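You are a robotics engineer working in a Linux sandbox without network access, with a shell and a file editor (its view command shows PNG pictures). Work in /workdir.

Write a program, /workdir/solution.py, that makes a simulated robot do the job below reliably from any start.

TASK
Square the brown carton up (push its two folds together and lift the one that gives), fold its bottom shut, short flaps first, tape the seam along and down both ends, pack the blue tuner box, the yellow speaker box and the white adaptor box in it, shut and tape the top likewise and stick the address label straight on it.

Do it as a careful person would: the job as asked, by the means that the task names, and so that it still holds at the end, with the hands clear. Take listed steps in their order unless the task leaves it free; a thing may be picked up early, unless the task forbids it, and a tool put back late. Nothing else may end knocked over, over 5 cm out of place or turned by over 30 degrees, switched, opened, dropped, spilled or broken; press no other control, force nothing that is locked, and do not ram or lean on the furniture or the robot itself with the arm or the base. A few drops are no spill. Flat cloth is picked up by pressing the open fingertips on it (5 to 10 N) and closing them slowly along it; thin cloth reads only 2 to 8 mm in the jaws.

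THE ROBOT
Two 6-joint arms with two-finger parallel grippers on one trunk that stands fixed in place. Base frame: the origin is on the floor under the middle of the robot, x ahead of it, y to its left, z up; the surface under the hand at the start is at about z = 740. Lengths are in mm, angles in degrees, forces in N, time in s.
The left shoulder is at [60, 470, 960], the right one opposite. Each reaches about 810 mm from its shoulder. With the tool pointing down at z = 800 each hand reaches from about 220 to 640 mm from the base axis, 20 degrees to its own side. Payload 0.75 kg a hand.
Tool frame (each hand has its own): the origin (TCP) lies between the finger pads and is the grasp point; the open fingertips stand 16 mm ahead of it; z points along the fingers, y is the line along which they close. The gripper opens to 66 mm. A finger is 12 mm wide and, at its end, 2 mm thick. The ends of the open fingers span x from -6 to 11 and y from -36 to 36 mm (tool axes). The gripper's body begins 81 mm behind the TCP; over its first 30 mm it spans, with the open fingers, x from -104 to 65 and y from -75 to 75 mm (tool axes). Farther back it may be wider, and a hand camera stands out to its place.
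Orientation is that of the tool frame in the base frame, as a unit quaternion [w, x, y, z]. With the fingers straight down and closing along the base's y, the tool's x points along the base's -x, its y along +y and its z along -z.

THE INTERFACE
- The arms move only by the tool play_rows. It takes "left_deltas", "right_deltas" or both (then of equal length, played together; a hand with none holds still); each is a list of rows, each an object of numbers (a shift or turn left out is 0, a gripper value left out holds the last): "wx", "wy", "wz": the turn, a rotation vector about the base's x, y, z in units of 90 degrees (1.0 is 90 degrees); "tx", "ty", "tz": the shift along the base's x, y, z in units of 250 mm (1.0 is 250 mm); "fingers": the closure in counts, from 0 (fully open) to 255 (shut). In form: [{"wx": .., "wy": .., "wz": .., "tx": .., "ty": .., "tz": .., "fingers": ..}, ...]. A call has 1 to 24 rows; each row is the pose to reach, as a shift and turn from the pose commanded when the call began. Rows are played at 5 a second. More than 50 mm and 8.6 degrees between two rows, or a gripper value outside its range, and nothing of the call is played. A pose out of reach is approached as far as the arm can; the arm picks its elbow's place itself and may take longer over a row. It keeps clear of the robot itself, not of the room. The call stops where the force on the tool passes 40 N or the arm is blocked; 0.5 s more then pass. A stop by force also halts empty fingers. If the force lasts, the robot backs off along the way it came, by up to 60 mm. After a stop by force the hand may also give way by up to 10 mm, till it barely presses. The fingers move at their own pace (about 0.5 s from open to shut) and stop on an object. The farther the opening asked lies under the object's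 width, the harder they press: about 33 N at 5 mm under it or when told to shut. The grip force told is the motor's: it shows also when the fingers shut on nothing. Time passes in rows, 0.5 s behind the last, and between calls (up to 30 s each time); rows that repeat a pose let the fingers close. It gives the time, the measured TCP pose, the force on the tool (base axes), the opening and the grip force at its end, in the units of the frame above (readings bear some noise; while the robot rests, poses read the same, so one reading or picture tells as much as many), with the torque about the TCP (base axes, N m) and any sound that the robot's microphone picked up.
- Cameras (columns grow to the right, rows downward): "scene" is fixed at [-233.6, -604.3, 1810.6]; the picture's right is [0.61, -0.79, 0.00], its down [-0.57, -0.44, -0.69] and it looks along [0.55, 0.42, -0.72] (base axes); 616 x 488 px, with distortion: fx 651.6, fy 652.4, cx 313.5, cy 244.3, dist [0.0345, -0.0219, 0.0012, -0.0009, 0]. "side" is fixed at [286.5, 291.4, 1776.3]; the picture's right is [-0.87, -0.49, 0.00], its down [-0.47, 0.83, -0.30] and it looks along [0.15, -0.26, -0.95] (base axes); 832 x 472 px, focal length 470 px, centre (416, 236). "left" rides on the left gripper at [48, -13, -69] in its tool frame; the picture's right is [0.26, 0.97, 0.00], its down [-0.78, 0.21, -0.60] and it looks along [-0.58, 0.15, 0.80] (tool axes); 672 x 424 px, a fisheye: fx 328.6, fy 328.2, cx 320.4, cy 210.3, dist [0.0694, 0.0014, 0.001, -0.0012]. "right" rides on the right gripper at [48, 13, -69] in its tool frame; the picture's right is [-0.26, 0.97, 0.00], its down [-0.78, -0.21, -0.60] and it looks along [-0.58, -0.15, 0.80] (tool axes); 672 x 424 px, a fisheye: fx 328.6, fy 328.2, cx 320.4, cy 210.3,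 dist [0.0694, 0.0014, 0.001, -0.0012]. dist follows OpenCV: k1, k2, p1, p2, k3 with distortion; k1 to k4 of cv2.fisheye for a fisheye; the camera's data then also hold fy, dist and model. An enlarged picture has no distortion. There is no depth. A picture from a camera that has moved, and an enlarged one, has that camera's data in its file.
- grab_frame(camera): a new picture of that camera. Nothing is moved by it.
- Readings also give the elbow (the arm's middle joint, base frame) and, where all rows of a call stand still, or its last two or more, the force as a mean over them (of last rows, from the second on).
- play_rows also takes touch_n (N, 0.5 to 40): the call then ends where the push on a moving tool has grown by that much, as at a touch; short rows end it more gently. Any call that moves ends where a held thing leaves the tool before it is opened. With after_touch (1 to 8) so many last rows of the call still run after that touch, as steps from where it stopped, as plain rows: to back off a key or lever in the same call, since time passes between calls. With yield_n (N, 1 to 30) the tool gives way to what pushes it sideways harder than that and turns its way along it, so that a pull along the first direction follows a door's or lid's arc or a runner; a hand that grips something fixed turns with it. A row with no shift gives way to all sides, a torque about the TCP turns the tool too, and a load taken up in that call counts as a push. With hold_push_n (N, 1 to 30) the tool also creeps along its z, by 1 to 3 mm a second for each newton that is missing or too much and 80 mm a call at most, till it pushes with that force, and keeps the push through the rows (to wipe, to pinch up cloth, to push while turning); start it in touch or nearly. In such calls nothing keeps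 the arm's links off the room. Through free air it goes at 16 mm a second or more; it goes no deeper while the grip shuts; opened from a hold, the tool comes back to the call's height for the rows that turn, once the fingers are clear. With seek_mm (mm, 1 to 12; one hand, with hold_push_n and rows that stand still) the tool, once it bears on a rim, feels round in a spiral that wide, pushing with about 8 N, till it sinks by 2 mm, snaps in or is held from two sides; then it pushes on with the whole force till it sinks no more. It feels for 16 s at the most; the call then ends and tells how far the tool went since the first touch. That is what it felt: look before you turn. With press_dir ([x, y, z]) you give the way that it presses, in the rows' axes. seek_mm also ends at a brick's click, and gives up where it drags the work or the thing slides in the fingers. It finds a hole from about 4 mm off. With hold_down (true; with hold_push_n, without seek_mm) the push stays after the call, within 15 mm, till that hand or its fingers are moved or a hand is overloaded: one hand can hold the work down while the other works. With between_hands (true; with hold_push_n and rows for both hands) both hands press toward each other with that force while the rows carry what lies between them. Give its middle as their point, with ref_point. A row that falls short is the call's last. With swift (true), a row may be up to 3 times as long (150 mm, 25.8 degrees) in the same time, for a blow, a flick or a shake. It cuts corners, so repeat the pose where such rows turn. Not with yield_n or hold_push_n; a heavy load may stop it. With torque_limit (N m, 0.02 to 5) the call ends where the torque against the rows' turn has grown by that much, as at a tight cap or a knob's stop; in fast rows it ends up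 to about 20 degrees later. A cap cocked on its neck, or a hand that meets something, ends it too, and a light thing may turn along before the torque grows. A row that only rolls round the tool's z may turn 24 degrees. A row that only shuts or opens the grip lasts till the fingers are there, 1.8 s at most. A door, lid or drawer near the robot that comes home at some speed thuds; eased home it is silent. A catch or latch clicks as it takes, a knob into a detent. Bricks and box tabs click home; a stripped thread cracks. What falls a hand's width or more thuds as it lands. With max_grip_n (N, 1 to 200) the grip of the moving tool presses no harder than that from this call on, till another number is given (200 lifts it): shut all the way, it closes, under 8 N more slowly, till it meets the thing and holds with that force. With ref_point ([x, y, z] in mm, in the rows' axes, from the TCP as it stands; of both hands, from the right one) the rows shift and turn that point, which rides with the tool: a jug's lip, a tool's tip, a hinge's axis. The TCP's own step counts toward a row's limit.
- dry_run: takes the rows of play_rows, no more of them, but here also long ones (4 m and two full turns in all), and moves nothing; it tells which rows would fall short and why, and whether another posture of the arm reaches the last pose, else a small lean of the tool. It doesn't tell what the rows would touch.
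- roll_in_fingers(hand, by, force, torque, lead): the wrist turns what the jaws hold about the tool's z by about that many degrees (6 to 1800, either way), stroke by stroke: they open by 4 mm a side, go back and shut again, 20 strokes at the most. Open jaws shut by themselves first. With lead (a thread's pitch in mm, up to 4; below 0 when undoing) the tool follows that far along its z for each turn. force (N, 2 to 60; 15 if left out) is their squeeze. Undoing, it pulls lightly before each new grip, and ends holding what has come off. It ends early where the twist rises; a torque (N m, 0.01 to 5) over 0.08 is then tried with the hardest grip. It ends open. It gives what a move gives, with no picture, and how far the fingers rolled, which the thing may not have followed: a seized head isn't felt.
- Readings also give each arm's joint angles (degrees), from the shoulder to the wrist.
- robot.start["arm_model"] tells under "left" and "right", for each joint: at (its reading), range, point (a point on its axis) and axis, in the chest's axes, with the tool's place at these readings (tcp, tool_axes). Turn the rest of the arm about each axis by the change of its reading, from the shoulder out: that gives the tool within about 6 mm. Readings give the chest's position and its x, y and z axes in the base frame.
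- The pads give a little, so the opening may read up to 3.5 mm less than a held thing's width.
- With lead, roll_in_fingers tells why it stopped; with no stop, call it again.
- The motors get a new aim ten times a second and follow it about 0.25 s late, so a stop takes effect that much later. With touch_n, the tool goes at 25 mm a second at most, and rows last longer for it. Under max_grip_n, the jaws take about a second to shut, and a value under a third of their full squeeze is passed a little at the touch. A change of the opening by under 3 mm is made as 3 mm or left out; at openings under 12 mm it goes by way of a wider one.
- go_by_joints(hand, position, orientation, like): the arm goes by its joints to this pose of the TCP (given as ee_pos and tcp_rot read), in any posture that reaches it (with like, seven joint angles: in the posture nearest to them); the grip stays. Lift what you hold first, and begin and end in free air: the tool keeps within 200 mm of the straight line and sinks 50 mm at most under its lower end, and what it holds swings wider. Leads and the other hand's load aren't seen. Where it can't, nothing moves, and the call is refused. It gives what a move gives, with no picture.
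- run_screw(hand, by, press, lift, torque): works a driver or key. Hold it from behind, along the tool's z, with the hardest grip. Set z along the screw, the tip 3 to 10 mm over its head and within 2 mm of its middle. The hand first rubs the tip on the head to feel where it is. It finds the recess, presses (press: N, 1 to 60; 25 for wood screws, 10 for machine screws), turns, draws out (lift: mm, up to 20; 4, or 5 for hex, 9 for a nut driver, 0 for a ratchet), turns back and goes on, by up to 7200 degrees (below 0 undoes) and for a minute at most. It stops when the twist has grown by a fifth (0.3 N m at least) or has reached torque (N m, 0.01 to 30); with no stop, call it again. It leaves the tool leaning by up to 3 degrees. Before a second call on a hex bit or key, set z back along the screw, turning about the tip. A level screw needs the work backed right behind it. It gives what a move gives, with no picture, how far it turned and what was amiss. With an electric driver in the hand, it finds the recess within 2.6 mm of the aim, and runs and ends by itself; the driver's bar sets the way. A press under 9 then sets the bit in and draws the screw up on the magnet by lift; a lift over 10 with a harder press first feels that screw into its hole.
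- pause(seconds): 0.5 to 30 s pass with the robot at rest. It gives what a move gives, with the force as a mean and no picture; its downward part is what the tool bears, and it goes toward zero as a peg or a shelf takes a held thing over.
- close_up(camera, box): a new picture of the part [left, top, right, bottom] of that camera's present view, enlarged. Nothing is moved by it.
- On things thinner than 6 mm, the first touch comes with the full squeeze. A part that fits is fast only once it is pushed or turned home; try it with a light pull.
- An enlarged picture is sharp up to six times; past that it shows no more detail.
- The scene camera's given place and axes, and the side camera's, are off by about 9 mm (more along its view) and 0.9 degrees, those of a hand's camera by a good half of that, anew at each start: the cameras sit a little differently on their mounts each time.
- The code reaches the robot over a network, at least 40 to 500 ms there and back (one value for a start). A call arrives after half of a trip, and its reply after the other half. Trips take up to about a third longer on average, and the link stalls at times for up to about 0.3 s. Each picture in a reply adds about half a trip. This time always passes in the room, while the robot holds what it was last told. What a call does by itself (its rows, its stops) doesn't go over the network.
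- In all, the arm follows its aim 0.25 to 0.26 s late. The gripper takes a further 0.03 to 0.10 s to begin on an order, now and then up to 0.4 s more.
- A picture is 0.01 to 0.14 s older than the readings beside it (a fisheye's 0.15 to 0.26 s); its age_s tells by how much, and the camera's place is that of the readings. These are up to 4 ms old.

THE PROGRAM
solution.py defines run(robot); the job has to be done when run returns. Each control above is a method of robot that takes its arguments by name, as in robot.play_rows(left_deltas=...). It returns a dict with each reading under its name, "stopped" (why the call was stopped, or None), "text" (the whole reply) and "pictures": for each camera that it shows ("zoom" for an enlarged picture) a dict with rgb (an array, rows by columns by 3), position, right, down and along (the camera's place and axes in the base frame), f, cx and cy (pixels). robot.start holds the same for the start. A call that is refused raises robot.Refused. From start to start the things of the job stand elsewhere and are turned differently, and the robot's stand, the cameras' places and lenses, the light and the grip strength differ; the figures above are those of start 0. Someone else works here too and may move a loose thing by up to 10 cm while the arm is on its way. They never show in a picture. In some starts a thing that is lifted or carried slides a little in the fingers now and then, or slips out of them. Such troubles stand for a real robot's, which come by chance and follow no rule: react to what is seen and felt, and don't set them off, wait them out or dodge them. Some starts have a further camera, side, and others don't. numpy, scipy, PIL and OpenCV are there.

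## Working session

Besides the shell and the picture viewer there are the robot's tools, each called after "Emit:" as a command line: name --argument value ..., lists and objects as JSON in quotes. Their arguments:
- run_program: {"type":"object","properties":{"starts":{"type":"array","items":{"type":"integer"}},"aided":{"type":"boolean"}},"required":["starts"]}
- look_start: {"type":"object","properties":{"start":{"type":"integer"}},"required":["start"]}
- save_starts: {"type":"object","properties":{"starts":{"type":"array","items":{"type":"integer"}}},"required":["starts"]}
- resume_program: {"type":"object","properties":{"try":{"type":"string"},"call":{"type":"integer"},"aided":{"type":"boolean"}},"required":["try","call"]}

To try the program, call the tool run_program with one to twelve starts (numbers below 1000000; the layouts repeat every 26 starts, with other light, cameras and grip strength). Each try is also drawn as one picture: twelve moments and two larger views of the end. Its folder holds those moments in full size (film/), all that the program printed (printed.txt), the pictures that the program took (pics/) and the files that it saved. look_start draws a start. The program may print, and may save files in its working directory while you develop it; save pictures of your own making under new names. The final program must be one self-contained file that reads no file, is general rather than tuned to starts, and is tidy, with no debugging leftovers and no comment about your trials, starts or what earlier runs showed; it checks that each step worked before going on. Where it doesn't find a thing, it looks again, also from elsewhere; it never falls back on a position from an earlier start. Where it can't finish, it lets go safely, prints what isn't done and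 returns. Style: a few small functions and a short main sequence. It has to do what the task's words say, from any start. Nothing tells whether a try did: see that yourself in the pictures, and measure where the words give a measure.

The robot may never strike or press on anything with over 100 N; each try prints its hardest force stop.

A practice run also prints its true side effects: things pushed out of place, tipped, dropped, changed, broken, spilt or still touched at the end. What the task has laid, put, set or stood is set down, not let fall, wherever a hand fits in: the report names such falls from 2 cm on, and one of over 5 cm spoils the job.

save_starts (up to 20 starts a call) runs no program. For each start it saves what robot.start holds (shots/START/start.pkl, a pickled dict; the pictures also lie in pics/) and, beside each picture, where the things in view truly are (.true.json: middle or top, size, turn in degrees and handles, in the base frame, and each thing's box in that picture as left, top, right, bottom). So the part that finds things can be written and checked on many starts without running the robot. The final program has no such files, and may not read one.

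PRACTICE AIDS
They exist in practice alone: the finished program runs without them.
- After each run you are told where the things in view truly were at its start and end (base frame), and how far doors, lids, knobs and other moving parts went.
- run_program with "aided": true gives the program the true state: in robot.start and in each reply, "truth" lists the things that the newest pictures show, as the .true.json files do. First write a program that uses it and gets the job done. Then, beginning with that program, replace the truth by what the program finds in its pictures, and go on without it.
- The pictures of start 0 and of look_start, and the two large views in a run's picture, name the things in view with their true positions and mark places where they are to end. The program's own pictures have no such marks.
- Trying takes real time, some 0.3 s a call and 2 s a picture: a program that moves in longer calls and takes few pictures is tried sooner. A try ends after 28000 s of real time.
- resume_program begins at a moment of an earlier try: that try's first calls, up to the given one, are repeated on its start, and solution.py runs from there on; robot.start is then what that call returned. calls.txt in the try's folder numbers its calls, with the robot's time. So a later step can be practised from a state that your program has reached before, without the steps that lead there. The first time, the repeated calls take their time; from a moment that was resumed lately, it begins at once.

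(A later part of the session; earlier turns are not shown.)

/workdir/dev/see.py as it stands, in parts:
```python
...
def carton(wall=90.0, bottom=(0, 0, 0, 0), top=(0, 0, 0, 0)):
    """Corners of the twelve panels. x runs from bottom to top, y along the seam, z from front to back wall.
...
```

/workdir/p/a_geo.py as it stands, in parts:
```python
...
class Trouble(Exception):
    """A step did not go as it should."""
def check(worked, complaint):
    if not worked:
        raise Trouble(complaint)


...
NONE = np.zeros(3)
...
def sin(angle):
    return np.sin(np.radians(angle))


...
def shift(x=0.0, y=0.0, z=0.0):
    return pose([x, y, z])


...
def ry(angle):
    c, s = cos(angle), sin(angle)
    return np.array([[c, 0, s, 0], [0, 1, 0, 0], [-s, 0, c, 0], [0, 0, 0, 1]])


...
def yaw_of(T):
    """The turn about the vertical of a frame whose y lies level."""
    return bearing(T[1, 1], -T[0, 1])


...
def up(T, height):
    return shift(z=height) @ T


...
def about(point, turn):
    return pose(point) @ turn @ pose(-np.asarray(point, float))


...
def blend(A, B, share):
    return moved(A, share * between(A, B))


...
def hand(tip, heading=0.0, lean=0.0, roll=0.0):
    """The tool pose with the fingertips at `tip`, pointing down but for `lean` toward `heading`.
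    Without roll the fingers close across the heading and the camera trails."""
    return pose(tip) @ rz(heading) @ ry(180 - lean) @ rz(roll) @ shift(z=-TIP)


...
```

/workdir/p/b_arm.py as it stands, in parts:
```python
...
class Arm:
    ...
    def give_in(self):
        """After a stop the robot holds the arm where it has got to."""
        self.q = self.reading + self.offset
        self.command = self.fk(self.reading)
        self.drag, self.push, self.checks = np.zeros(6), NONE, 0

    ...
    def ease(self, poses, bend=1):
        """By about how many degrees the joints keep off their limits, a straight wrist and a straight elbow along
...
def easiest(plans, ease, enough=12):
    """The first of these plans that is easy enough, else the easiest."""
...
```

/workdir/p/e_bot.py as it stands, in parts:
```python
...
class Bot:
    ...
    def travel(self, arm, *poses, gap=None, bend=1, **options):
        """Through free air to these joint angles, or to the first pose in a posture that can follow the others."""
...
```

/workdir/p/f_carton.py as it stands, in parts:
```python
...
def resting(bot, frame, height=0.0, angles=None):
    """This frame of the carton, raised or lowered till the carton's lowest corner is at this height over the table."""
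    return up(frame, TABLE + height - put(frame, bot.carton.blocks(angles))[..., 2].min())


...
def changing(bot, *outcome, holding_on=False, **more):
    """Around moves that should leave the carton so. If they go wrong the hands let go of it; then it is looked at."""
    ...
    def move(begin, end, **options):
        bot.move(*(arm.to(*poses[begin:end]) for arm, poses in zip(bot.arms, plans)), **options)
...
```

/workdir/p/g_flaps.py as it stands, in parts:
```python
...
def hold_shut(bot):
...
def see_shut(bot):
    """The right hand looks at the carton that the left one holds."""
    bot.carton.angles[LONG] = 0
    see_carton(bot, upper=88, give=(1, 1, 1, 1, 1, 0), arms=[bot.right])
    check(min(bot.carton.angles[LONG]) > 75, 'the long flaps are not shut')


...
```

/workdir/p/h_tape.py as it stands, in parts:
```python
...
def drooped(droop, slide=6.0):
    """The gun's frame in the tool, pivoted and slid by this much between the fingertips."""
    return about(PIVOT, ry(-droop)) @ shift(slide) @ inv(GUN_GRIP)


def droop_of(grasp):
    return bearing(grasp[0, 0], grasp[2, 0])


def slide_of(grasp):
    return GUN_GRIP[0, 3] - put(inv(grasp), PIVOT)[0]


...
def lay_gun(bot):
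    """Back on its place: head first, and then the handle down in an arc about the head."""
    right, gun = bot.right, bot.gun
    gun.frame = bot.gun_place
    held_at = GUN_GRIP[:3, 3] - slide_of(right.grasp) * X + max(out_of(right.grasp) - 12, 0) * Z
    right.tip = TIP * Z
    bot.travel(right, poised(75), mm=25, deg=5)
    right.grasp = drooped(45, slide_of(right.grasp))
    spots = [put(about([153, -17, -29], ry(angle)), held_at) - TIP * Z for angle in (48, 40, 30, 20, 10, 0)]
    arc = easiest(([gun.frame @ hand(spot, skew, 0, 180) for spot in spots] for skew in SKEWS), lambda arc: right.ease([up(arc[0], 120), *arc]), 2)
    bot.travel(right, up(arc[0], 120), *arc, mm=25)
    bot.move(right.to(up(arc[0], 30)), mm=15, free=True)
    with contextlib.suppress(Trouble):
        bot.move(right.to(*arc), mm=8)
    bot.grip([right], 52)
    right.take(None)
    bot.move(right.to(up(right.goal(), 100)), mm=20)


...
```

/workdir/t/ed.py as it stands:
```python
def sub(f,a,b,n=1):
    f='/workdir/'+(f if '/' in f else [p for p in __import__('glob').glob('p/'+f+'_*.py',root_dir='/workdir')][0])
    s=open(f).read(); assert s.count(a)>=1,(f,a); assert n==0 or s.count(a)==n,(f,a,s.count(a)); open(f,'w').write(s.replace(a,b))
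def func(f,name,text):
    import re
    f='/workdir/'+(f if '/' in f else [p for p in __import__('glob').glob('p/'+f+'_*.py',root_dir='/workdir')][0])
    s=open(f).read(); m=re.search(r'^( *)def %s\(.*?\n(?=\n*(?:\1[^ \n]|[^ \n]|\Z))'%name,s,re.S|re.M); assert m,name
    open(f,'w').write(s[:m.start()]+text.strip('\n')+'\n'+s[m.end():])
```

```bash
cd /workdir && cat p/b_arm.py
```

```text
from a_geo import *


# ---------------------------------------------------------------- one arm

LIMITS = np.array([[-174, -103, 3, -174, -104, -174], [174, 69, 177, 174, 125, 174]], float)
UPPER_ARM, FOREARM, HAND = np.array([59.6, 0, 300]), 300.0, 199.8
PARK = np.array([0, -20, 105, 0, 80, 0.0])
OPEN = 66.0
SAG = np.array([0, 0.173, 0.09, 0.40, 0.186, 0])
STICTION = np.array([0.153, 0.443, 0.45, 0.12, 0.21, 0.146])
STIFFNESS = np.array([135, 320, 330, 140, 300, 20])
HAND_BALLS = np.array([[0, 52, -85, 28], [0, -52, -85, 28], [0, 0, -85, 28], [0, 0, -120, 32], [-82, 0, -118, 40],
                       [50, 0, -76, 24], [0, 0, -165, 42], [0, 0, -205, 45]], float)

HAND_CORNERS = np.array([[0, 76, -100], [0, -76, -100], [-110, 0, -92], [-110, 0, -145]], float)


class Arm:
    """Kinematics of one arm, and the command that takes its soft joints where they are wanted.
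    Joint angles are the true ones: the readings plus the offsets that the survey finds."""

    def __init__(self, name, start):
        self.name, self.side = name, 1 if name == 'left' else -1
        self.shoulder = np.array([60, 470 * self.side, 960.0])
        self.offset = np.zeros(6)
        self.take(None)
        self.read(start)
        self.give_in()
        self.command = self.aim(self.q)
        self.mount = self.given_mount = inv(self.fk(self.q)) @ camera_pose(start['pictures'][name])
        self.cast, self.past_fingers = NONE, np.float32(1)

    def read(self, reply):
        self.reading = np.delete(np.array(reply[self.name + '_joint angles'], float), 2)
        self.gap = reply[self.name + '_finger_gap']

    def take(self, thing, grasp=None, weight=0.0):
        """Notes what the hand holds, that thing's frame in the tool, its mass and where it was taken."""
        self.holds, self.grasp, self.load, self.tip = thing, grasp, weight, TIP * Z
        self.taken_at = self.goal() if thing else None

    def lose(self):
        """What has slipped out lies somewhere under where it was."""
        thing, last = self.holds, self.at() @ self.grasp
        thing.frame = level(*last[:2, 3], thing.frame[2, 3], yaw_of(last))
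        self.take(None)

    def give_in(self):
        """After a stop the robot holds the arm where it has got to."""
        self.q = self.reading + self.offset
        self.command = self.fk(self.reading)
        self.drag, self.push, self.checks = np.zeros(6), NONE, 0

    def chain(self, q):
        """A point on each joint's axis, the axes and the tool pose."""
        m = -self.side
        waist = pose(self.shoulder) @ rz(m * q[0])
        elbow = waist @ ry(q[1]) @ pose(UPPER_ARM) @ ry(q[2] - 90)
        wrist = elbow @ shift(FOREARM) @ rx(m * q[3])
        flange = wrist @ ry(q[4])
        frames = np.array([waist, waist, elbow, wrist, wrist, flange])
        axes = frames[range(6), :3, [2, 1, 1, 0, 1, 0]] * np.array([[m], [1], [1], [m], [1], [m]])
        return frames[:, :3, 3], axes, flange @ rx(m * q[5]) @ shift(HAND) @ ry(90)

    def fk(self, q):
        return self.chain(q)[2]

    def ik(self, T, like):
        """The joint angles for a tool pose that lie nearest to `like`; None if it is out of reach."""
        m, upper, bend = -self.side, norm(UPPER_ARM), bearing(UPPER_ARM[2], UPPER_ARM[0])
        w = T[:3, 3] - HAND * T[:3, 2] - self.shoulder
        d = norm(w)
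        if not 60 < d < upper + FOREARM - 0.5:
            return None
        waist = bearing(w[0], w[1])
        lift = bearing(w[2], norm(w[:2])) - np.degrees(np.arccos((upper ** 2 + d * d - FOREARM ** 2) / (2 * upper * d))) - bend
        elbow = np.degrees(np.arccos((d * d - upper ** 2 - FOREARM ** 2) / (2 * upper * FOREARM))) + bend
        W = (rz(waist) @ ry(lift + elbow - 90)).T[:3, :3] @ (T @ ry(-90))[:3, :3]
        options = np.array([[m * waist, lift, elbow, m * bearing(-s * W[2, 0], s * W[1, 0]),
                             s * bearing(W[0, 0], norm(W[0, 1:])), m * bearing(s * W[0, 2], s * W[0, 1])] for s in (1, -1)])
        options = like + wrap(options - like)
        return options[np.abs(options - like).sum(1).argmin()]

    def line(self, q, goal, rows):
        """Joint angles along a straight line to a pose, or along a line in joint space; None if a limit is met."""
        if goal.ndim == 1:
            return list(np.linspace(q, goal, rows + 1)[1:])
        start, path = self.fk(q), []
        for i in range(rows):
            q = self.ik(blend(start, goal, (i + 1) / rows), q)
            if q is None or (q < LIMITS[0]).any() or (q > LIMITS[1]).any():
                return None
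            path.append(q)
        return path

    def follow(self, poses, bend=1):
        """Joint angles at short steps through these poses, the wrist bent this way all along; None if there are none."""
        start = self.ik(poses[0], np.array([0, 0, 90, 0, 90, 0.0]))
        if start is None:
            return None
        if start[4] * bend < 0:
            start = start * [1, 1, 1, 1, -1, 1] + [0, 0, 0, 180, 0, 180]
        path = [wrap(start)]
        for T in poses:
            far, angle = apart(self.fk(path[-1]), T)
            line = self.line(path[-1], T, int(max(far / 40, angle / 10)) + 1)
            if line is None or min(q[4] * bend for q in line) < 6:
                return None
            path += line

    def ease(self, poses, bend=1):
        """By about how many degrees the joints keep off their limits, a straight wrist and a straight elbow along
        these poses, and by how many mm the hand keeps off the platform that the robot stands on."""
        path = self.follow(poses, bend)
        if path is None:
            return -np.inf
        corners = np.concatenate([put(self.fk(q - self.offset), HAND_CORNERS) for q in path])
        return min((path - LIMITS[0]).min(), (LIMITS[1] - path).min(), (path[:, 4] * bend).min() - 6, path[:, 2].min() - 22,
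                   np.maximum(corners[:, 0] - 186, corners[:, 2] - 838).min())

    def torques(self, q):
        """What the arm's weight, its load and the wanted push put on each joint, in N m."""
        points, axes, tool = self.chain(q)

        def of(place, force):
            return (axes * np.cross(place - points, force)).sum(1) / 1000
        down = -9.81 * Z
        weight = (of(0.25 * points[1] + 0.75 * points[2], 0.79 * down) * [1, 1, 0, 0, 0, 0]
                  + of(0.38 * points[2] + 0.62 * points[3], 0.73 * down) * [1, 1, 1, 0, 0, 0] + of(put(tool, -75 * Z), 0.955 * down))
        return weight, of(tool[:3, 3], self.load * down), of(put(tool, self.tip), self.push)

    def aim(self, q):
        """The pose to command so that the joints come to rest at q."""
        weight, load, push = self.torques(q)
        friction = (STICTION + [0, 0.087 * abs(weight[1] + load[1]), 0, 0, 0, 0]) * self.drag
        return self.fk(q - self.offset - SAG * weight + friction + np.degrees((push - load) / STIFFNESS))

    def rows(self, path, pushes, gap):
        """The rows for one call along these joint angles."""
        origin, rows = self.command, []
        for q, self.push in zip(path, pushes):
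            self.drag, self.q = np.clip(self.drag + (q - self.q) / 0.15, -1, 1), q
            goal = self.aim(q)
            far, angle = apart(self.command, goal)
            self.command = blend(self.command, goal, 1 / max(1, far / 49.5, angle / 8.5))
            step = between(origin, self.command) / [250, 250, 250, 90, 90, 90]
            rows.append(dict(zip(('tx', 'ty', 'tz', 'wx', 'wy', 'wz'), step.tolist())))
            if gap is not None:
                rows[-1]['fingers'] = round(255 * (1 - gap / OPEN))
        return rows

    def check_command(self):
        """In free air, what the arm misses its goal by is mostly an error in the command that it is thought to hold."""
        self.checks += 1
        self.command = moved(self.command, between(self.fk(self.q - self.offset), self.fk(self.reading)) * max(1 / self.checks, 0.25))

    def at(self):
        return self.fk(self.reading + self.offset)

    def goal(self):
        return self.fk(self.q)

    def balls(self, q):
        """Spheres (x, y, z, radius) that cover the forearm, the hand and what it holds."""
        points, _, tool = self.chain(q)
        fingers = [[0, s * (self.gap / 2 + y), z, r] for s in (1, -1) for y, z, r in ((1, 11, 7), (7, -12, 15), (13, -45, 27))]
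        local = np.vstack([fingers, HAND_BALLS])
        if self.holds:
            local = np.vstack([local, np.c_[put(self.grasp, self.holds.balls[:, :3]), self.holds.balls[:, 3]]])
        forearm = np.linspace(points[2], points[3], 6)[:-1]
        return np.vstack([np.c_[put(tool, local[:, :3]), local[:, 3]], np.c_[forearm, [45] * 5]])

    def to(self, *goals, gap=None, push=None):
        """An order for Bot.move: poses or joint angles to pass, the fingers' gap, and the force to end with."""
        return self, goals, gap, push


def easiest(plans, ease, enough=12):
    """The first of these plans that is easy enough, else the easiest."""
    best, chosen = -np.inf, None
    for plan in plans:
        if ease(plan) > best:
            best, chosen = ease(plan), plan
        if best >= enough:
            break
    check(chosen is not None, 'a pose is out of reach')
    return chosen


def camera_pose(picture):
    u, _, v = np.linalg.svd(np.column_stack([picture['right'], picture['down'], picture['along']]))
    return pose(picture['position'], u @ v)
```

```bash
cd /workdir && cat p/g_flaps.py
```

```text
from f_carton import *


# ---------------------------------------------------------------- moving the square carton

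def carry(bot, goal, lift):
    """Takes the carton by its upright front flap and sets it down at the goal."""
    start, right = bot.carton.frame, bot.right
    grasp = hand(put(panel(FRONT), [FLAP - 27, 0, 0]), 90, 25, 180)
    way = [up(blend(start, goal, share), lift) @ grasp for share in np.linspace(0, 1, 4)]
    with changing(bot, goal):
        bot.travel(right, up(start @ grasp, 55), start @ grasp, *way, gap=46)
        bot.move(right.to(start @ grasp), mm=12)
        pinch_flaps(bot, [right])
        bot.move(right.to(*way), mm=12, deg=4)
        bot.move(right.to(goal @ grasp), mm=4, rest=1)
        bot.grip([right], 46)
        bot.move(right.to(up(right.goal(), 42)), mm=15)


def bring(bot, place, lift):
    goal = resting(bot, place)
    for _ in range(3):
        if not near(bot.carton.frame, goal, 18, 6):
            carry(bot, goal, lift)
    check(near(bot.carton.frame, goal, 30, 10), 'the carton does not come along')


def bring_to_tape(bot, lift):
    if bot.carton.angles[1 + FRONT] < 20:
        bring(bot, in_lane(bot, 400, -30, 144) @ rz(57), lift)


def turn_back(bot):
    """Turns the taped carton, between both hands, till its seam runs across the table again, and slides it along the seam."""
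    start, middle = bot.carton.frame, bot.lane[1, 3]
    turned, goal = (resting(bot, shift(start[0, 3], y)) for y in (start[1, 3], np.clip(-30, middle - 10, middle + 10)))

    def ends(frame, off=0.0):
        askew = np.clip(sin(yaw_of(frame)) / 0.73, 0, 1)
        return frame @ hand([0, 129 + off, 0], -90, 28), frame @ hand([0, -128 - off, 0], 90 - 42 * askew, 54 - 9 * askew, -40 * askew)
    way = [ends(blend(start, turned, share)) for share in (0.25, 0.5, 0.75, 1)] + [ends(goal)]
    with changing(bot, goal):
        for arm, gap, *poses in zip(bot.arms, (OPEN, 0), ends(start, 30), *way):
            bot.travel(arm, up(poses[0], 60), *poses, gap=gap)
        bot.move(*(arm.to(T) for arm, T in zip(bot.arms, ends(start, 20))), mm=20, free=True)
        bot.move(*(arm.to(T, push=-6 * arm.side * start[:3, 1]) for arm, T in zip(bot.arms, ends(start))), mm=6)
        bot.move(*(arm.to(*poses, push=-6 * arm.side * Y) for arm, *poses in zip(bot.arms, *way[:-1])), mm=12, deg=4, rest=2)
        bot.move(*(arm.to(T) for arm, T in zip(bot.arms, way[-1])), mm=10, rest=1)
        bot.move(*(arm.to(T, up(T, 90), push=NONE) for arm, T in zip(bot.arms, ends(goal, 22))), mm=12)
    check(abs(yaw_of(bot.carton.frame)) < 20, 'the carton is not turned back')


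def quarter_turn(bot, spot, lean, roll, x):
    """Pinches the carton's ends at `spot` and rolls it a quarter turn toward the robot: the left hand turns it, the right is its pivot."""
    start, (left, right) = bot.carton.frame, bot.arms
    seam, pivot = start[:3, 1], put(start, [spot[0], 0, spot[1]])

    def rolled(angle, height, there=1):
        turn = about(pivot, twist(np.r_[NONE, -angle * seam]))
        return resting(bot, shift(*there * ([x, bot.lane[1, 3] - 12] - pivot[:2])) @ turn @ start, height)

    def ends(frame, off=0.0):
        return (frame @ hand([spot[0], 124 + off + 6 * abs(sin(lean)), spot[1]], -90, 90 + lean, roll),
                hand(put(frame, [spot[0], -125 - off, spot[1]]), yaw_of(start) + 90, 78))
    goal = rolled(90, 0)
    way = [ends(frame) for frame in [rolled(0, 14, 0)] + [rolled(angle, 14) for angle in (0, 22, 45, 60, 75, 90)]]
    with changing(bot, goal, give=(1, 1, 1, 1, 1, 3)):
        for arm, gap, *poses in zip(bot.arms, (OPEN, 0), ends(start, 18), *way):
            bot.travel(arm, up(poses[0], 70), *poses, gap=gap, bend=-arm.side)
        bot.move(*(arm.to(T) for arm, T in zip(bot.arms, ends(start, 16))), mm=15, free=True)
        bot.move(*(arm.to(T, push=-14 * arm.side * seam) for arm, T in zip(bot.arms, ends(start))), mm=3, rest=1)
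        bot.move(*(arm.to(*poses) for arm, *poses in zip(bot.arms, *way)), mm=6, deg=4)
        bot.move(*(arm.to(T) for arm, T in zip(bot.arms, ends(goal))), mm=4, rest=1)
        bot.move(*(arm.to(T, push=NONE) for arm, T in zip(bot.arms, ends(goal, 15))), mm=5)
        bot.move(*(arm.to(up(T, 70)) for arm, T in zip(bot.arms, ends(goal, 18))), mm=20)


def lay_down(bot):
    if stands(bot.carton):
        quarter_turn(bot, (35, -5), 0, 0, 410)
    check(not stands(bot.carton), 'the carton does not lie on its side')


def set_upright(bot):
    carton = bot.carton
    if carton.frame[2, 2] > -0.5:
        quarter_turn(bot, (30, -26), 12, 180, 375)
    check(carton.frame[2, 2] < -0.5, 'the carton does not stand on its bottom')
    carton.frame, carton.angles = carton.frame @ ry(180), np.array([180 - carton.angles[0], 0, 0, 0, 0, 90])


# ---------------------------------------------------------------- folding the flaps

POKE_GAPS = 0, 44, 0, 44


def poke(frame, side, angle, radius=65, off=2.0):
    """The fingers on the outside of an upper flap that stands at this angle. A short flap is pushed
    with the edge of one pad, as its friction keeps the open tube from folding flat again."""
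    spot = put(panel(side, 90, angle), [radius, 0, -off])
    if side % 2:
        way = side - 2
        return frame @ hand(spot, 90 * way, np.interp(angle, (90, 125), (38, 25)), 90 * way) @ shift(y=way * POKE_GAPS[side] / 2)
    return frame @ hand(spot, 40 if side == FRONT else 230, 40, 180)


def pokes(frame, side, angles):
    return [poke(frame, side, angle, np.interp(angle, (45, 90), (68, 60))) for angle in angles]


def reach_flap(bot, arm, side):
    frame = bot.carton.frame
    bot.travel(arm, poke(frame, side, 0, 125, 28), *pokes(frame, side, (0, 45, 100)), gap=POKE_GAPS[side])
    bot.move(arm.to(poke(frame, side, 0, 68, 22)), free=True)


def fold_pair(bot, sides, furthest):
    """Folds two facing flaps in at once, so that the pushes cancel, and lets them spring back."""
    frame = bot.carton.frame
    for arm, side in zip(bot.arms, sides):
        reach_flap(bot, arm, side)
    bot.move(*(arm.to(*pokes(frame, side, np.minimum((0, 20, 45, 70, 100, 125), most))) for arm, side, most in zip(bot.arms, sides, furthest)), mm=9)
    bot.move(*(arm.to(*pokes(frame, side, np.minimum((100, 70, 45), most)), poke(frame, side, 25, 120))
               for arm, side, most in zip(bot.arms, sides, furthest)), mm=14)


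def crease(bot, arms):
    """Pinches each arm's short flap flat against its wall; after that it stays down by itself."""
    def astride(arm, depth):
        return bot.carton.frame @ hand(put(panel(2 - arm.side), [-depth, 0, 0]) + 6 * X, 0, 12)
    for arm in arms:
        bot.travel(arm, astride(arm, -105), astride(arm, 30), gap=OPEN)
    bot.move(*(arm.to(astride(arm, -45)) for arm in arms), free=True)
    bot.move(*(arm.to(astride(arm, 30)) for arm in arms), mm=10)
    for gap in (27, 10, OPEN):
        bot.grip(arms, gap)
    bot.move(*(arm.to(astride(arm, -105)) for arm in arms), mm=15)


def fold_short_flaps(bot, arms):
    """Folds both short flaps in, and creases those of these arms."""
    carton, give = bot.carton, (1, 3, 8, 3, 8, 0)
    furthest, folded, creased = np.transpose([(125, 62, 97) if arm in arms else (98, 50, 50) for arm in bot.arms])
    if min(carton.angles[SHORT]) < 30:
        with changing(bot, upper=(0, folded[0], 0, folded[1]), give=give):
            fold_pair(bot, (LEFT, RIGHT), furthest)
    check(min(carton.angles[SHORT]) > 30, 'the short flaps are not folded')
    with changing(bot, upper=(0, creased[0], 0, creased[1]), give=give):
        crease(bot, arms)
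    check(carton.angles[1 + RIGHT] > 78, 'the short flaps do not stay down')


def fold_bottom_short_flaps(bot):
    fold_short_flaps(bot, bot.arms)


def fold_top_short_flaps(bot):
    """The boxes lie under the left flap, so only the right one can be creased."""
    fold_short_flaps(bot, [bot.right])


def holding(frame, height, along=72):
    """The open left fingers, one on each long flap."""
    return frame @ hand([0, along, TOP + height], -90, 43)


def hold_shut(bot):
    frame, left = bot.carton.frame, bot.left
    bot.travel(left, holding(frame, 100), holding(frame, 0), gap=OPEN)
    bot.move(left.to(holding(frame, 0)), mm=8)
    bot.move(left.to(left.q, push=-12 * Z), rest=2)
    check(left.at()[2, 3] - left.goal()[2, 3] < 18, 'the long flaps do not go down')
    bot.carton.angles[1:5] = 88


def see_shut(bot):
    """The right hand looks at the carton that the left one holds."""
    bot.carton.angles[LONG] = 0
    see_carton(bot, upper=88, give=(1, 1, 1, 1, 1, 0), arms=[bot.right])
    check(min(bot.carton.angles[LONG]) > 75, 'the long flaps are not shut')


def fold_bottom_long_flaps(bot):
    bring_to_tape(bot, 12)
    with changing(bot, upper=(48, 95, 48, 95), give=(1, 10, 1, 10, 1, 0)):
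        fold_pair(bot, (BACK, FRONT), (100, 100))
    check(min(bot.carton.angles[LONG]) > 30, 'the long flaps are not folded')


def fold_top_long_flaps(bot):
    """The left hand keeps its short flap down till the right one has folded the front flap over it. It ends holding both long flaps."""
    bring_to_tape(bot, 4)
    frame, (left, right) = bot.carton.frame, bot.arms

    def press(angle, radius):
        return frame @ hand(put(panel(LEFT, 90, angle), [radius, 0, -2]) + 30 * X, 180, 10, 180)
    with changing(bot, upper=(48, 85, 48, 92), give=(1, 15, 3, 15, 3, 0), holding_on=True):
        bot.travel(left, up(press(30, 65), 70), press(30, 65), press(99, 58), gap=0)
        reach_flap(bot, right, FRONT)
        bot.move(left.to(press(30, 65)), mm=20, free=True)
        bot.move(left.to(press(55, 62), press(80, 60), press(99, 58)), mm=8)
        bot.move(left.to(left.q, push=-18 * Z), rest=2)
        bot.move(right.to(*pokes(frame, FRONT, (0, 20, 45, 70, 90))), mm=8)
        bot.move(right.to(right.q, push=-18 * Z), rest=2)
        bot.move(left.to(press(88, 58), up(press(88, 58), 90), push=NONE), mm=15)
        bot.carton.angles[1:5] = 88, 90, 0, 90
        reach_flap(bot, left, BACK)
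        bot.move(left.to(*pokes(frame, BACK, (0, 20, 45, 70, 100))), mm=8)
        bot.move(left.to(*pokes(frame, BACK, (70, 45)), poke(frame, BACK, 25, 120)), mm=12)
        bot.carton.angles[1 + BACK] = 48
        hold_shut(bot)
        bot.move(right.to(poke(frame, FRONT, 70), poke(frame, FRONT, 45, 110), push=NONE), mm=12)
        see_shut(bot)
```

```bash
cd /workdir && cat p/i_pack.py; cat t/build.py; cat t/ed.py
```

```text
from h_tape import *


# ---------------------------------------------------------------- packing

FLOOR = -HALF + 1.5 * CARD
BERTHS = (55, 3, 12), (61, 43, 13), (-8, -2, 0)
BOX_GRIP = 24


def take_box(bot, box, grasp, over):
    """Beyond easy reach the hand leans outward. Its lower finger then comes down early and feels its way to the box's side."""
    left, top = bot.left, box.blocks()[0].max(0) * Z

    def plan(skew, turn):
        frame = box.frame @ rz(turn)
        outward = np.sign(frame[:3, 1] @ (box.place() - left.shoulder))
        pick = frame @ about(top, rx(outward * skew)) @ grasp
        inward = pose(-outward * skew * frame[:3, 1])
        return back(pick, 70), inward @ back(pick, 40), inward @ back(pick, 16), back(pick, 16), pick, inward @ inward @ up(pick, 3), inward @ inward @ up(pick, 65)
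    turns = sorted((0, 180), key=lambda turn: apart(box.frame @ rz(turn) @ grasp, over)[1])
    above, before, *approach, pick, off, lifted = easiest((plan(*each) for each in itertools.product((0, 6, 12), turns)), left.ease, 9)
    bot.travel(left, above, pick, gap=OPEN)
    bot.move(left.to(before), free=True)
    bot.confirm(box, left, offsets=CLOSE, enough=0.45)
    bot.move(left.to(*approach, pick), mm=7)
    check(near(left.at(), pick, 11, 7), 'the fingers do not get round the %s' % box.name)
    bot.grip([left], 0, max_grip_n=BOX_GRIP)
    bot.grip([left], 0)
    check(30 < left.gap < 60, 'the %s is not in the fingers' % box.name)
    left.take(box, inv(grasp), 0.15)
    bot.move(left.to(off, lifted), mm=8)


def release_box(bot, *way_out):
    left = bot.left
    bot.grip([left], min(left.gap + 10, OPEN))
    left.take(None)
    bot.move(left.to(*way_out), mm=14, max_grip_n=200)


def pack_box(bot, box, berth):
    """Lays a box crosswise in the carton. A berth is its place along the seam, its height over the floor and its tilt."""
    if box.name not in bot.things:
        return
    left, frame, (along, height, tilt) = bot.left, bot.carton.frame, berth
    _, width, thickness = np.ptp(box.blocks()[0], axis=0)
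    grasp = hand([28, 0, thickness / 2 - 18], 0, 25)
    over = frame @ shift(0, 25, FLOOR + 195) @ grasp
    mouth = frame @ shift(0, along - tilt / 2, FLOOR + 125) @ rx(tilt) @ grasp
    rest = frame @ shift(0, along, FLOOR + height + (thickness + width * sin(tilt)) / 2) @ rx(tilt) @ grasp
    bot.find(box, [left], offsets=CLOSE, enough=0.45)
    try:
        take_box(bot, box, grasp, over)
        bot.travel(left, over, mouth, rest, mm=25)
        bot.confirm(bot.carton, bot.right, give=(1, 1, 1, 1, 1, 0))
        bot.move(left.to(mouth), mm=12, free=True)
        bot.move(left.to(rest), mm=8)
        del bot.things[box.name]
        release_box(bot, mouth, over)
    except Trouble:
        bot.withdraw(left)
        if left.holds:
            bot.travel(left, up(left.taken_at, 65), left.taken_at, mm=25)
            bot.move(left.to(left.taken_at), mm=8)
            release_box(bot, back(left.taken_at, 70))
        elif np.all(np.abs(put(inv(frame), box.place())[:2]) < [WIDTH / 2, LENGTH / 2]):
            bot.things.pop(box.name, None)
        raise


def pack(bot):
    see_carton(bot)
    bring(bot, shift(395, max(-15, in_lane(bot, 395, -10, 165)[1, 3])), 8)
    for box, berth in zip(bot.boxes, BERTHS):
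        attempt(pack_box, bot, box, berth)
    see_carton(bot)


# ---------------------------------------------------------------- labelling

def by_edge(frame, x, z, pitch):
    """The right fingers, one above the other, at the label's near end."""
    return frame @ shift(x, 0, z) @ ry(pitch) @ hand(NONE, -23, 90, 90)


def peel_label(bot):
    right, label = bot.right, bot.label
    bot.find(label, [right], offsets=CLOSE)
    bot.things['feeder'].frame = label.frame
    above, before, pick, *away = (by_edge(label.frame, *station) for station in (
        (-90, 40, 35), (-70, 0, 38), (-41, 0, 38), (-46, 20, 36), (-51, 55, 32), (-90, 110, 26)))
    bot.travel(right, above, before, pick, gap=27)
    bot.move(right.to(before), mm=12, free=True)
    bot.move(right.to(pick), mm=6)
    bot.grip([right], 0)
    bot.move(right.to(*away), mm=8)


def press_label(bot, spot):
    """The right hand lowers the label's far end on the carton; the left one holds that down, and then dabs the rest on."""
    left, right = bot.arms

    def dab(x, z):
        return spot @ hand([x, 0, z], 180, 43)
    bot.travel(left, dab(110, 110), dab(40, 0), dab(-40, 0), gap=40)
    bot.travel(right, by_edge(spot, -15, 130, 25), by_edge(spot, -33, 10, 40))
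    bot.move(right.to(by_edge(spot, -15, 70, 25)), mm=15, free=True)
    bot.move(right.to(by_edge(spot, -23, 45, 27), by_edge(spot, -30, 25, 32), by_edge(spot, -33, 10, 40)), mm=5)
    bot.move(left.to(dab(35, 25)), free=True)
    bot.move(left.to(dab(35, 0), push=-8 * Z), mm=5, rest=1)
    bot.grip([right], 12)
    bot.move(right.to(by_edge(spot, -62, 12, 40), by_edge(spot, -90, 25, 40)), mm=5)
    bot.move(right.to(by_edge(spot, -130, 110, 40)), free=True)
    for last, x in ((35, 0), (0, -38)):
        bot.move(left.to(dab(last, 14), dab(x, 14), push=NONE), mm=10)
        bot.move(left.to(dab(x, 0), push=-8 * Z), mm=5, rest=1)
    bot.move(left.to(dab(-38, 30), dab(20, 100), push=NONE), mm=12)


def stick_label(bot):
    stuck = copy.copy(bot.label)
    with changing(bot):
        peel_label(bot)
        press_label(bot, bot.carton.frame @ level(-45, 0, TOP, 90))
    spot = stuck.frame = bot.carton.frame @ level(-45, 0, TOP, 90)
    bot.find(stuck, bot.arms)
    check(near(stuck.frame, spot, 50, 8), 'the label is not straight on the carton')


# ---------------------------------------------------------------- the job

STEPS = (survey, pop, stand_up, square, fold_bottom_short_flaps, fold_bottom_long_flaps, tape, turn_back, lay_down, set_upright,
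         pack, fold_top_short_flaps, fold_top_long_flaps, tape, stick_label)


def run(robot):
    bot = Bot(robot)
    for done, step in enumerate(STEPS):
        try:
            attempt(step, bot, tries=4)
        except Trouble as trouble:
            for arm in bot.arms:
                bot.withdraw(arm)
            print('Stopped: %s. Not done: %s.' % (trouble, ', '.join(each.__name__.replace('_', ' ') for each in STEPS[done:])))
            return
    print('The carton is packed, taped and labelled.')
#!/usr/bin/env python3
"""build.py [dev] [NAME=VALUE ...] -> /workdir/solution.py (with dev: plus t/hook.py and these settings)"""
import sys, glob, re
text=''
for f in sorted(glob.glob('/workdir/p/[a-z]_*.py')):
    text+=re.sub(r'^from [a-z]_\w+ import \*\n','',open(f).read(),flags=re.M)
args=sys.argv[1:]
if args and args[0]=='dev':
    text+='\n\n'+open('/workdir/t/hook.py').read()+'\n'+'\n'.join(args[1:])+'\n'
open('/workdir/solution.py','w').write(text)
print(len(text.splitlines()),'lines')
def sub(f,a,b,n=1):
    f='/workdir/'+(f if '/' in f else [p for p in __import__('glob').glob('p/'+f+'_*.py',root_dir='/workdir')][0])
    s=open(f).read(); assert s.count(a)>=1,(f,a); assert n==0 or s.count(a)==n,(f,a,s.count(a)); open(f,'w').write(s.replace(a,b))
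def func(f,name,text):
    import re
    f='/workdir/'+(f if '/' in f else [p for p in __import__('glob').glob('p/'+f+'_*.py',root_dir='/workdir')][0])
    s=open(f).read(); m=re.search(r'^( *)def %s\(.*?\n(?=\n*(?:\1[^ \n]|[^ \n]|\Z))'%name,s,re.S|re.M); assert m,name
    open(f,'w').write(s[:m.start()]+text.strip('\n')+'\n'+s[m.end():])
```

```bash
cd /workdir && cp -r p p_bak_1230 && python3 - <<'E'
import sys
sys.path.insert(0,'/workdir/t')
from ed import *
sub('e',"""            for arm in arms:
                arm.give_in()
            raise Trouble(trouble)""","""            for arm in self.arms if reply['stopped'] else arms:
                arm.give_in()
            raise Trouble(trouble)""")
sub('h',"right.grasp = drooped(45, slide_of(right.grasp))","right.grasp = about(PIVOT, ry(droop_of(right.grasp) - 45)) @ right.grasp")
sub('h',"right.ease([up(arc[0], 120), *arc])","right.ease([up(arc[0], 80), *arc])")
sub('h',"bot.travel(right, up(arc[0], 120), *arc, mm=25)","bot.travel(right, up(arc[0], 80), *arc, mm=25)")
sub('h',"""        hold_shut(bot)
    see_shut(bot)""","""        hold_shut(bot)
    bot.move(left.to(left.q, push=-12 * Z), rest=2)
    see_shut(bot)""")
func('g','turn_back','''
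def turn_back(bot):
    """Turns the taped carton, between both hands, till its seam runs across the table again, and slides it along the seam."""
    start, middle = bot.carton.frame, bot.lane[1, 3]
    turned, goal = (resting(bot, shift(start[0, 3], y)) for y in (start[1, 3], np.clip(-30, middle - 10, middle + 10)))

    def ends(frame, off, skew):
        askew = np.clip(sin(yaw_of(frame)) / 0.73, 0, 1)
        return frame @ hand([0, 129 + off, 0], -90, 28), frame @ hand([0, -128 - off, 0], 90 - skew * askew, 54 - 9 * askew, -40 * askew)

    def plan(skew):
        way = [ends(blend(start, turned, share), 0, skew) for share in (0, 0.25, 0.5, 0.75, 1)]
        return [[up(T, 50) for T in ends(start, 24, skew)], ends(start, 20, skew), *way, ends(goal, 0, skew), ends(goal, 22, skew)]
    above, before, touch, *way, last, after = poses = easiest(map(plan, (42, 49, 55, 62)), lambda poses: bot.right.ease([T for _, T in poses]), 4)
    with changing(bot, goal):
        for arm, gap, *own in zip(bot.arms, (OPEN, 0), *poses):
            bot.travel(arm, *own, gap=gap)
        bot.move(*(arm.to(T) for arm, T in zip(bot.arms, before)), mm=20, free=True)
        bot.move(*(arm.to(T, push=-6 * arm.side * start[:3, 1]) for arm, T in zip(bot.arms, touch)), mm=6)
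        bot.move(*(arm.to(*own, push=-6 * arm.side * Y) for arm, *own in zip(bot.arms, *way)), mm=12, deg=4, rest=2)
        bot.move(*(arm.to(T) for arm, T in zip(bot.arms, last)), mm=10, rest=1)
        bot.move(*(arm.to(T, up(T, 90), push=NONE) for arm, T in zip(bot.arms, after)), mm=12)
    check(abs(yaw_of(bot.carton.frame)) < 20, 'the carton is not turned back')
''')
E
cat t/hook.py; cat runs/079_start31/steps.txt; cat p/a_geo.py | sed -n 1,175p
```

```text
# ================================================================ development hook
import glob, os, pickle, traceback, time
np.set_printoptions(precision=1, suppress=True, linewidth=250)
COUNT, LAST, TRIES, PEEK, SAVE = 99, 99, 4, True, True
G = globals()


def say(*a):
    with open('log.txt', 'a') as f:
        print(*a, file=f)


print0 = print
def print(*a, **k):
    if not k:
        say('RETRY', *a)
    print0(*a, **k)


def ints(v):
    return '[' + ' '.join('%d' % round(x) for x in v) + ']'


def where():
    names = [f.name for f in traceback.extract_stack() if f.filename == where.__code__.co_filename and f.lineno < where.__code__.co_firstlineno - 20]
    return '/'.join([n for n in names if n not in ('move', 'call', 'run', '<genexpr>', '<listcomp>', 'attempt', 'find', 'look_at', 'changing', '__exit__')][-2:])


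class Spy:
    def __init__(self, robot):
        self.robot, self.Refused, self.start, self.calls, self.truth, self.time = robot, robot.Refused, robot.start, 0, {}, 0

    def __getattr__(self, name):
        def f(**kw):
            self.calls += 1
            r = getattr(self.robot, name)(**kw)
            self.time = r.get('time', self.time)
            if r.get('pictures'):
                self.truth.update({t['name']: t for t in r.get('truth', [])})
            else:
                self.truth, self.reply = {}, r
            return r
        return f


call0 = Bot.call
def call(bot, control, arms, **kw):
    n, goals, note = len(bot.heard), [(a.goal(), a.push) for a in arms], ''
    try:
        call0(bot, control, arms, **kw)
    except Trouble as e:
        note = 'STOP ' + str(e)[:190]
        raise
    finally:
        for a, (T, push) in zip(arms, goals):
            e = between(T, a.at())
            say('  #%d t%.0f %s %s%s tip%s e%s%s gap%.1f/%.0f q%s%s %s %s' % (bot.robot.calls, bot.robot.time, where(), a.name[0], '' if control == 'play_rows' else ' ' + control,
                ints(put(a.at(), TIP * Z)), ints(e[:3]), ints(e[3:]), a.gap, getattr(bot.robot, 'reply', {}).get(a.name + '_grip_force', 0), ints(a.reading + a.offset), ' P' + ints(push) if np.any(push) else '', ','.join(h for h in bot.heard[n:] if h), note))
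Bot.call = call


def carton_truth(bot):
    t, c = bot.robot.truth, bot.carton
    P = np.array([v['centre'] for n, v in t.items() if n.startswith('brown carton') and 'centre' in v and ('wall' in n or n == 'brown carton')] +
                 [v['pivot'] for n, v in t.items() if 'flap' in n])
    s = ' wall %s' % ([round(v['now'] if 'back' not in n else 180 - v['now']) for n, v in t.items() if 'wall' in n][:1])
    for e in ('bottom', 'top'):
        s += ' ' + e[0] + ':' + ' '.join('%.0f' % t[k]['now'] if k in t else '-' for n in ('front', 'left', 'back', 'right') for k in ['brown carton %s %s flap' % (n, e)])
    if len(P) < 4:
        return s
    M = put(c.frame, [panel(i, c.angles[0])[:3, 3] * [1, 1, z] for i in range(4) for z in (1, 0, -1)])
    near = M[norm(P[:, None] - M, axis=2).argmin(1)]
    R = Rotation.align_vectors(P - P.mean(0), near - near.mean(0))[0]
    d = R.apply(c.place() - near.mean(0)) + P.mean(0) - c.place()
    return 'true-est %s rot %s res %.0f' % (ints(d), np.degrees(R.as_rotvec()), np.abs(R.apply(near - near.mean(0)) + P.mean(0) - P).max()) + s


def thing_truth(bot, thing):
    if thing.name == 'carton':
        return carton_truth(bot)
    for n, v in bot.robot.truth.items():
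        if thing.name in n and 'feeder' not in n and 'centre' in v:
            return 'true-est %s yaw %.1f tilt %s' % (ints(v['centre'] - thing.place()), wrap(v['yaw'] + 90 * (thing.name == 'label') - yaw_of(thing.frame), 180), v['tilt'])
    return ''


def slim(view):
    return dict(arm=view.arm.name, lens=view.lens, frame=view.frame, rgb=view.rgb.round().astype(np.uint8), clear=view.clear > 0.5, cast=view.arm.cast, reading=view.reading)


class Keeper(pickle.Pickler):
    def persistent_id(self, o):
        if isinstance(o, Spy):
            return 'robot'
        if callable(o) and G.get(getattr(o, '__name__', '')) is o and getattr(o, '__module__', '') == Spy.__module__:
            return o.__name__


def keep(name, what):
    with open(name, 'wb') as f:
        Keeper(f).dump(what)


def fetch(name, robot=None):
    u = type('U', (pickle.Unpickler,), {'persistent_load': lambda s, n: robot if n == 'robot' else G[n]})
    return u(open(name, 'rb')).load()


locate0 = locate
def locate(thing, views, span, turns, cell, *a, **k):
    r = locate0(thing, views, span, turns, cell, *a, **k)
    SHARES.append('%.2f' % r[2])
    LOCATED[:] = views
    return r
SHARES, LOCATED = [], []

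find0 = Bot.find
def find(bot, thing, arms, *a, **k):
    before, t = copy.deepcopy(thing), time.process_time()
    SHARES.clear()
    try:
        return find0(bot, thing, arms, *a, **k)
    finally:
        e = between(before.frame, thing.frame)
        say('FIND #%d %s %s at %s yaw %.1f moved %s%s %s found %s cpu %.1f | %s' % (bot.robot.calls, where(), thing.name, ints(thing.place()), yaw_of(thing.frame), ints(e[:3]), ints(e[3:]),
            ints(thing.angles), ' '.join(SHARES), time.process_time() - t, thing_truth(bot, thing)))
        if SAVE and len(LOCATED) < 5:
            keep('find_%03d.pkl' % bot.robot.calls, dict(before=before, after=thing, views=[slim(v) for v in LOCATED], options=k, truth=bot.robot.truth, where=where()))
Bot.find = find


def gun_truth(bot):
    g = bot.robot.truth.get('red tape gun')
    if not g:
        return None
    I = inv(bot.right.at())
    c, k = put(I, g['centre']), put(I, g['handles'][0])
    turn = lambda x: rz(x[1]) @ ry(-x[0]) @ rx(180)
    x = least_squares(lambda x: put(turn(x), unit([93.5, 17, 0])) - unit(c - k), [0, 0]).x
    T = pose(c) @ turn(x)
    say('GUN #%d %s tcp in gun %s droop %.1f twist %.1f roller %s (est %s)' % (bot.robot.calls, where(), inv(T)[:3, 3], *x, (T @ ROLLER)[:3, 3], (bot.right.grasp @ ROLLER)[:3, 3]))
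    return T


see_gun0 = see_gun_in_hand
def see_gun_in_hand(bot, *a, **k):
    before = bot.right.grasp
    ok = see_gun0(bot, *a, **k)
    side, view = bot.look(bot.left), bot.look(bot.right)
    T = gun_truth(bot)
    if SAVE:
        keep('gun_%03d.pkl' % bot.robot.calls, dict(backdrop=slim(a[0]), view=slim(view), side=slim(side), tool=bot.right.at(), carton=bot.carton.frame, grasp=bot.right.grasp, truth=bot.robot.truth.get('red tape gun'), before=before, true=T, mount=bot.right.mount, gap=bot.right.gap, where=where()))
    if T is not None:
        say('    roller in carton', put(inv(bot.carton.frame) @ bot.right.at() @ T @ ROLLER, NONE) - TOP * Z, ok, '%.2f' % FOUND[0], 'est droop %.1f tcp' % droop_of(bot.right.grasp), inv(bot.right.grasp)[:3, 3])
    return ok


fit0, FOUND = fit, [0]
def fit(*a, **k):
    r = fit0(*a, **k)
    FOUND[0] = r[1]
    return r


feel0 = feel_gun_in_hand
def feel_gun_in_hand(bot):
    before = bot.right.tip
    feel0(bot)
    say('FELT', bot.right.tip - before)


def peek(bot, p=None, mm=280):
    for cam in ('scene',):
        c = bot.cams[cam]
        v = np.array([c['right'], c['down'], c['along']]) @ ((bot.carton.place() if p is None else p) - c['position'])
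        u, r = v[:2] / v[2] * c['f'] + [c['cx'], c['cy']], mm * c['f'] / v[2]
        h, w = c['shape'][:2]
        box = np.clip([u[0] - r, u[1] - .75 * r, u[0] + r, u[1] + .75 * r], 0, [w, h, w, h]).round().astype(int).tolist()
        try:
            rgb = bot.robot.close_up(camera=cam, box=box)['pictures']['zoom']['rgb']
            cv2.imwrite('peek_%03d.jpg' % bot.robot.calls, rgb[..., ::-1])
        except bot.robot.Refused:
            pass
    say('PEEK #%d %s %s' % (bot.robot.calls, where(), carton_truth(bot)))


def resumed(robot):
    s = robot.start
    if s['time'] < 1:
        return Bot(robot), 0
    mine = np.r_[s['time'] / 5, s['left_joint angles'], s['right_joint angles']]
    known = [(np.abs(mine - np.array(l.split()[2:], float)).sum(), -os.path.getmtime(f), os.path.dirname(f), l.split()[0]) for f in glob.glob('/workdir/runs/*/steps.txt') for l in open(f)]
    off, _, folder, i = min(known)
    bot, robot.calls = fetch('%s/step_%s.pkl' % (folder, i), robot)
    bot.__dict__.setdefault('gun_place', None)
    for t in [*bot.things.values(), *bot.boxes]:
        t.__dict__.setdefault('usual_place', t.frame[:2, 3])
    say('RESUMED', folder, i, 'off %.2f' % off)
    return bot, int(i)


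def run(robot):
    robot = Spy(robot)
    bot, first = resumed(robot)
    if not first:
        bot.cams = {n: dict({k: np.array(v) for k, v in p.items() if k != 'rgb'}, shape=p['rgb'].shape) for n, p in robot.start['pictures'].items()}
    for i, step in list(enumerate(STEPS))[first:min(LAST + 1, first + COUNT)]:
        say('== %d %s from call %d t %.0f' % (i, step.__name__, robot.calls, robot.time))
        try:
            attempt(step, bot, tries=TRIES)
        except Exception as e:
            say('FAILED', i, step.__name__, repr(e)[:200], '/'.join('%s:%d' % (f.name, f.lineno) for f in traceback.extract_tb(e.__traceback__)[1:]))
            print('failed in', step.__name__, repr(e)[:100])
            if hasattr(bot, 'carton'):
                peek(bot)
            return
        if PEEK:
            peek(bot)
        r = robot.pause(seconds=0.5)
        keep('step_%d.pkl' % (i + 1), (bot, robot.calls))
        with open('steps.txt', 'a') as f:
            print(i + 1, robot.calls, r['time'] / 5, *r['left_joint angles'], *r['right_joint angles'], file=f)
    say('DONE t %.0f' % robot.time)
1 22 12.08 -0.8 2.4 0.0 143.4 85.3 65.8 -19.8 -1.1 2.9 0.0 143.7 85.6 66.0 -20.7
2 53 26.119999999999997 45.8 24.9 0.0 50.2 12.1 93.7 -12.4 21.7 4.2 0.0 82.6 20.0 93.8 -11.6
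3 70 33.260000000000005 49.5 18.4 0.0 41.9 19.6 104.9 14.5 26.9 -5.1 0.0 73.6 20.6 109.2 -0.2
4 105 50.519999999999996 45.1 5.0 0.0 59.4 12.3 104.8 -10.8 44.2 7.4 0.0 56.3 9.7 111.0 -3.8
5 132 61.48 44.4 7.2 0.0 53.5 13.9 107.3 -10.2 43.3 8.5 0.0 51.8 10.9 113.4 -3.5
6 160 74.42 49.3 10.2 0.0 51.4 11.6 106.1 -7.0 41.0 1.4 0.0 63.4 10.3 109.9 -7.1
7 409 182.35999999999999 42.7 17.5 0.0 41.9 22.0 106.6 9.6 29.7 3.9 0.0 61.4 20.4 110.9 2.9
"""Squares up a flat carton, shuts and tapes its bottom, packs three boxes, shuts and tapes its top and labels it.

Lengths are in mm, angles in degrees, forces in N. Poses and frames are 4 x 4 matrices in the base frame.
A solid is an array of blocks, a block is its eight corners.
"""
import contextlib
import copy
import itertools
import re
from operator import itemgetter

import cv2
import numpy as np
from scipy.optimize import least_squares
from scipy.spatial.transform import Rotation


class Trouble(Exception):
    """A step did not go as it should."""


def check(worked, complaint):
    if not worked:
        raise Trouble(complaint)


def attempt(step, *arguments, tries=3):
    """Every step starts from what was last seen, so one that went wrong can be taken again."""
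    for _ in range(tries - 1):
        try:
            return step(*arguments)
        except Trouble as trouble:
            print('%s again: %s' % (step.__name__, trouble))
    return step(*arguments)


# ---------------------------------------------------------------- geometry

X, Y, Z = np.eye(3)
NONE = np.zeros(3)
TIP = 17.0
CUBE = np.array(list(itertools.product((-0.5, 0.5), repeat=3)))
inv = np.linalg.inv
norm = np.linalg.norm


def cos(angle):
    return np.cos(np.radians(angle))


def sin(angle):
    return np.sin(np.radians(angle))


def bearing(x, y):
    return np.degrees(np.arctan2(y, x))


def wrap(angle, period=360):
    return (angle + period / 2) % period - period / 2


def unit(v):
    return np.asarray(v, float) / norm(v)


def pose(place, axes=np.eye(3)):
    T = np.eye(4)
    T[:3, :3], T[:3, 3] = axes, place
    return T


def shift(x=0.0, y=0.0, z=0.0):
    return pose([x, y, z])


def rx(angle):
    c, s = cos(angle), sin(angle)
    return np.array([[1, 0, 0, 0], [0, c, -s, 0], [0, s, c, 0], [0, 0, 0, 1]])


def ry(angle):
    c, s = cos(angle), sin(angle)
    return np.array([[c, 0, s, 0], [0, 1, 0, 0], [-s, 0, c, 0], [0, 0, 0, 1]])


def rz(angle):
    c, s = cos(angle), sin(angle)
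    return np.array([[c, -s, 0, 0], [s, c, 0, 0], [0, 0, 1, 0], [0, 0, 0, 1]])


def level(x, y, z, yaw=0.0):
    return shift(x, y, z) @ rz(yaw)


def yaw_of(T):
    """The turn about the vertical of a frame whose y lies level."""
    return bearing(T[1, 1], -T[0, 1])


def put(T, points):
    return np.asarray(points, float) @ T[:3, :3].T + T[:3, 3]


def up(T, height):
    return shift(z=height) @ T


def back(T, distance):
    return T @ shift(z=-distance)


def about(point, turn):
    return pose(point) @ turn @ pose(-np.asarray(point, float))


def twist(step):
    """A shift and a rotation vector as a matrix."""
    return pose(step[:3], Rotation.from_rotvec(np.radians(step[3:6])).as_matrix())


def between(A, B):
    """The shift and the rotation vector, in base axes, that lead from one pose to another."""
    return np.r_[B[:3, 3] - A[:3, 3], np.degrees(Rotation.from_matrix(B[:3, :3] @ A[:3, :3].T).as_rotvec())]


def moved(T, step):
    return pose(T[:3, 3] + step[:3], twist(step)[:3, :3] @ T[:3, :3])


def blend(A, B, share):
    return moved(A, share * between(A, B))


def apart(A, B):
    step = between(A, B)
    return norm(step[:3]), norm(step[3:])


def near(A, B, mm, deg):
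    far, angle = apart(A, B)
    return far < mm and angle < deg


def hand(tip, heading=0.0, lean=0.0, roll=0.0):
    """The tool pose with the fingertips at `tip`, pointing down but for `lean` toward `heading`.
    Without roll the fingers close across the heading and the camera trails."""
    return pose(tip) @ rz(heading) @ ry(180 - lean) @ rz(roll) @ shift(z=-TIP)


def block(centre, size):
    return CUBE * size + centre


def planes(solid):
    """Outward normals and offsets of the blocks' faces."""
    a, b, c = (solid[:, corners] for corners in ([0, 4, 0, 2, 0, 1], [1, 5, 1, 3, 2, 3], [2, 6, 4, 6, 4, 5]))
    normals = np.cross(b - a, c - a)
    normals *= np.sign((normals * (a - solid.mean(1, keepdims=True))).sum(2, keepdims=True)) / norm(normals, axis=2, keepdims=True)
    return normals, (normals * a).sum(2, keepdims=True)


def distance(points, solid):
    """How far at least each point is from the nearest block."""
    normals, offsets = planes(solid)
    return (normals @ points.T - offsets).max(1).min(0)


def first_hit(rays, solid):
    """How far, in its own length, each ray from the origin gets before it meets a block."""
    normals, offsets = planes(solid)
    rate = normals @ rays.T + 1e-12
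    reach = offsets / rate
    enter, leave = np.where(rate < 0, reach, 0).max(1), np.where(rate > 0, reach, np.inf).min(1)
    return np.where(enter < leave, enter, np.inf).min(0)
```

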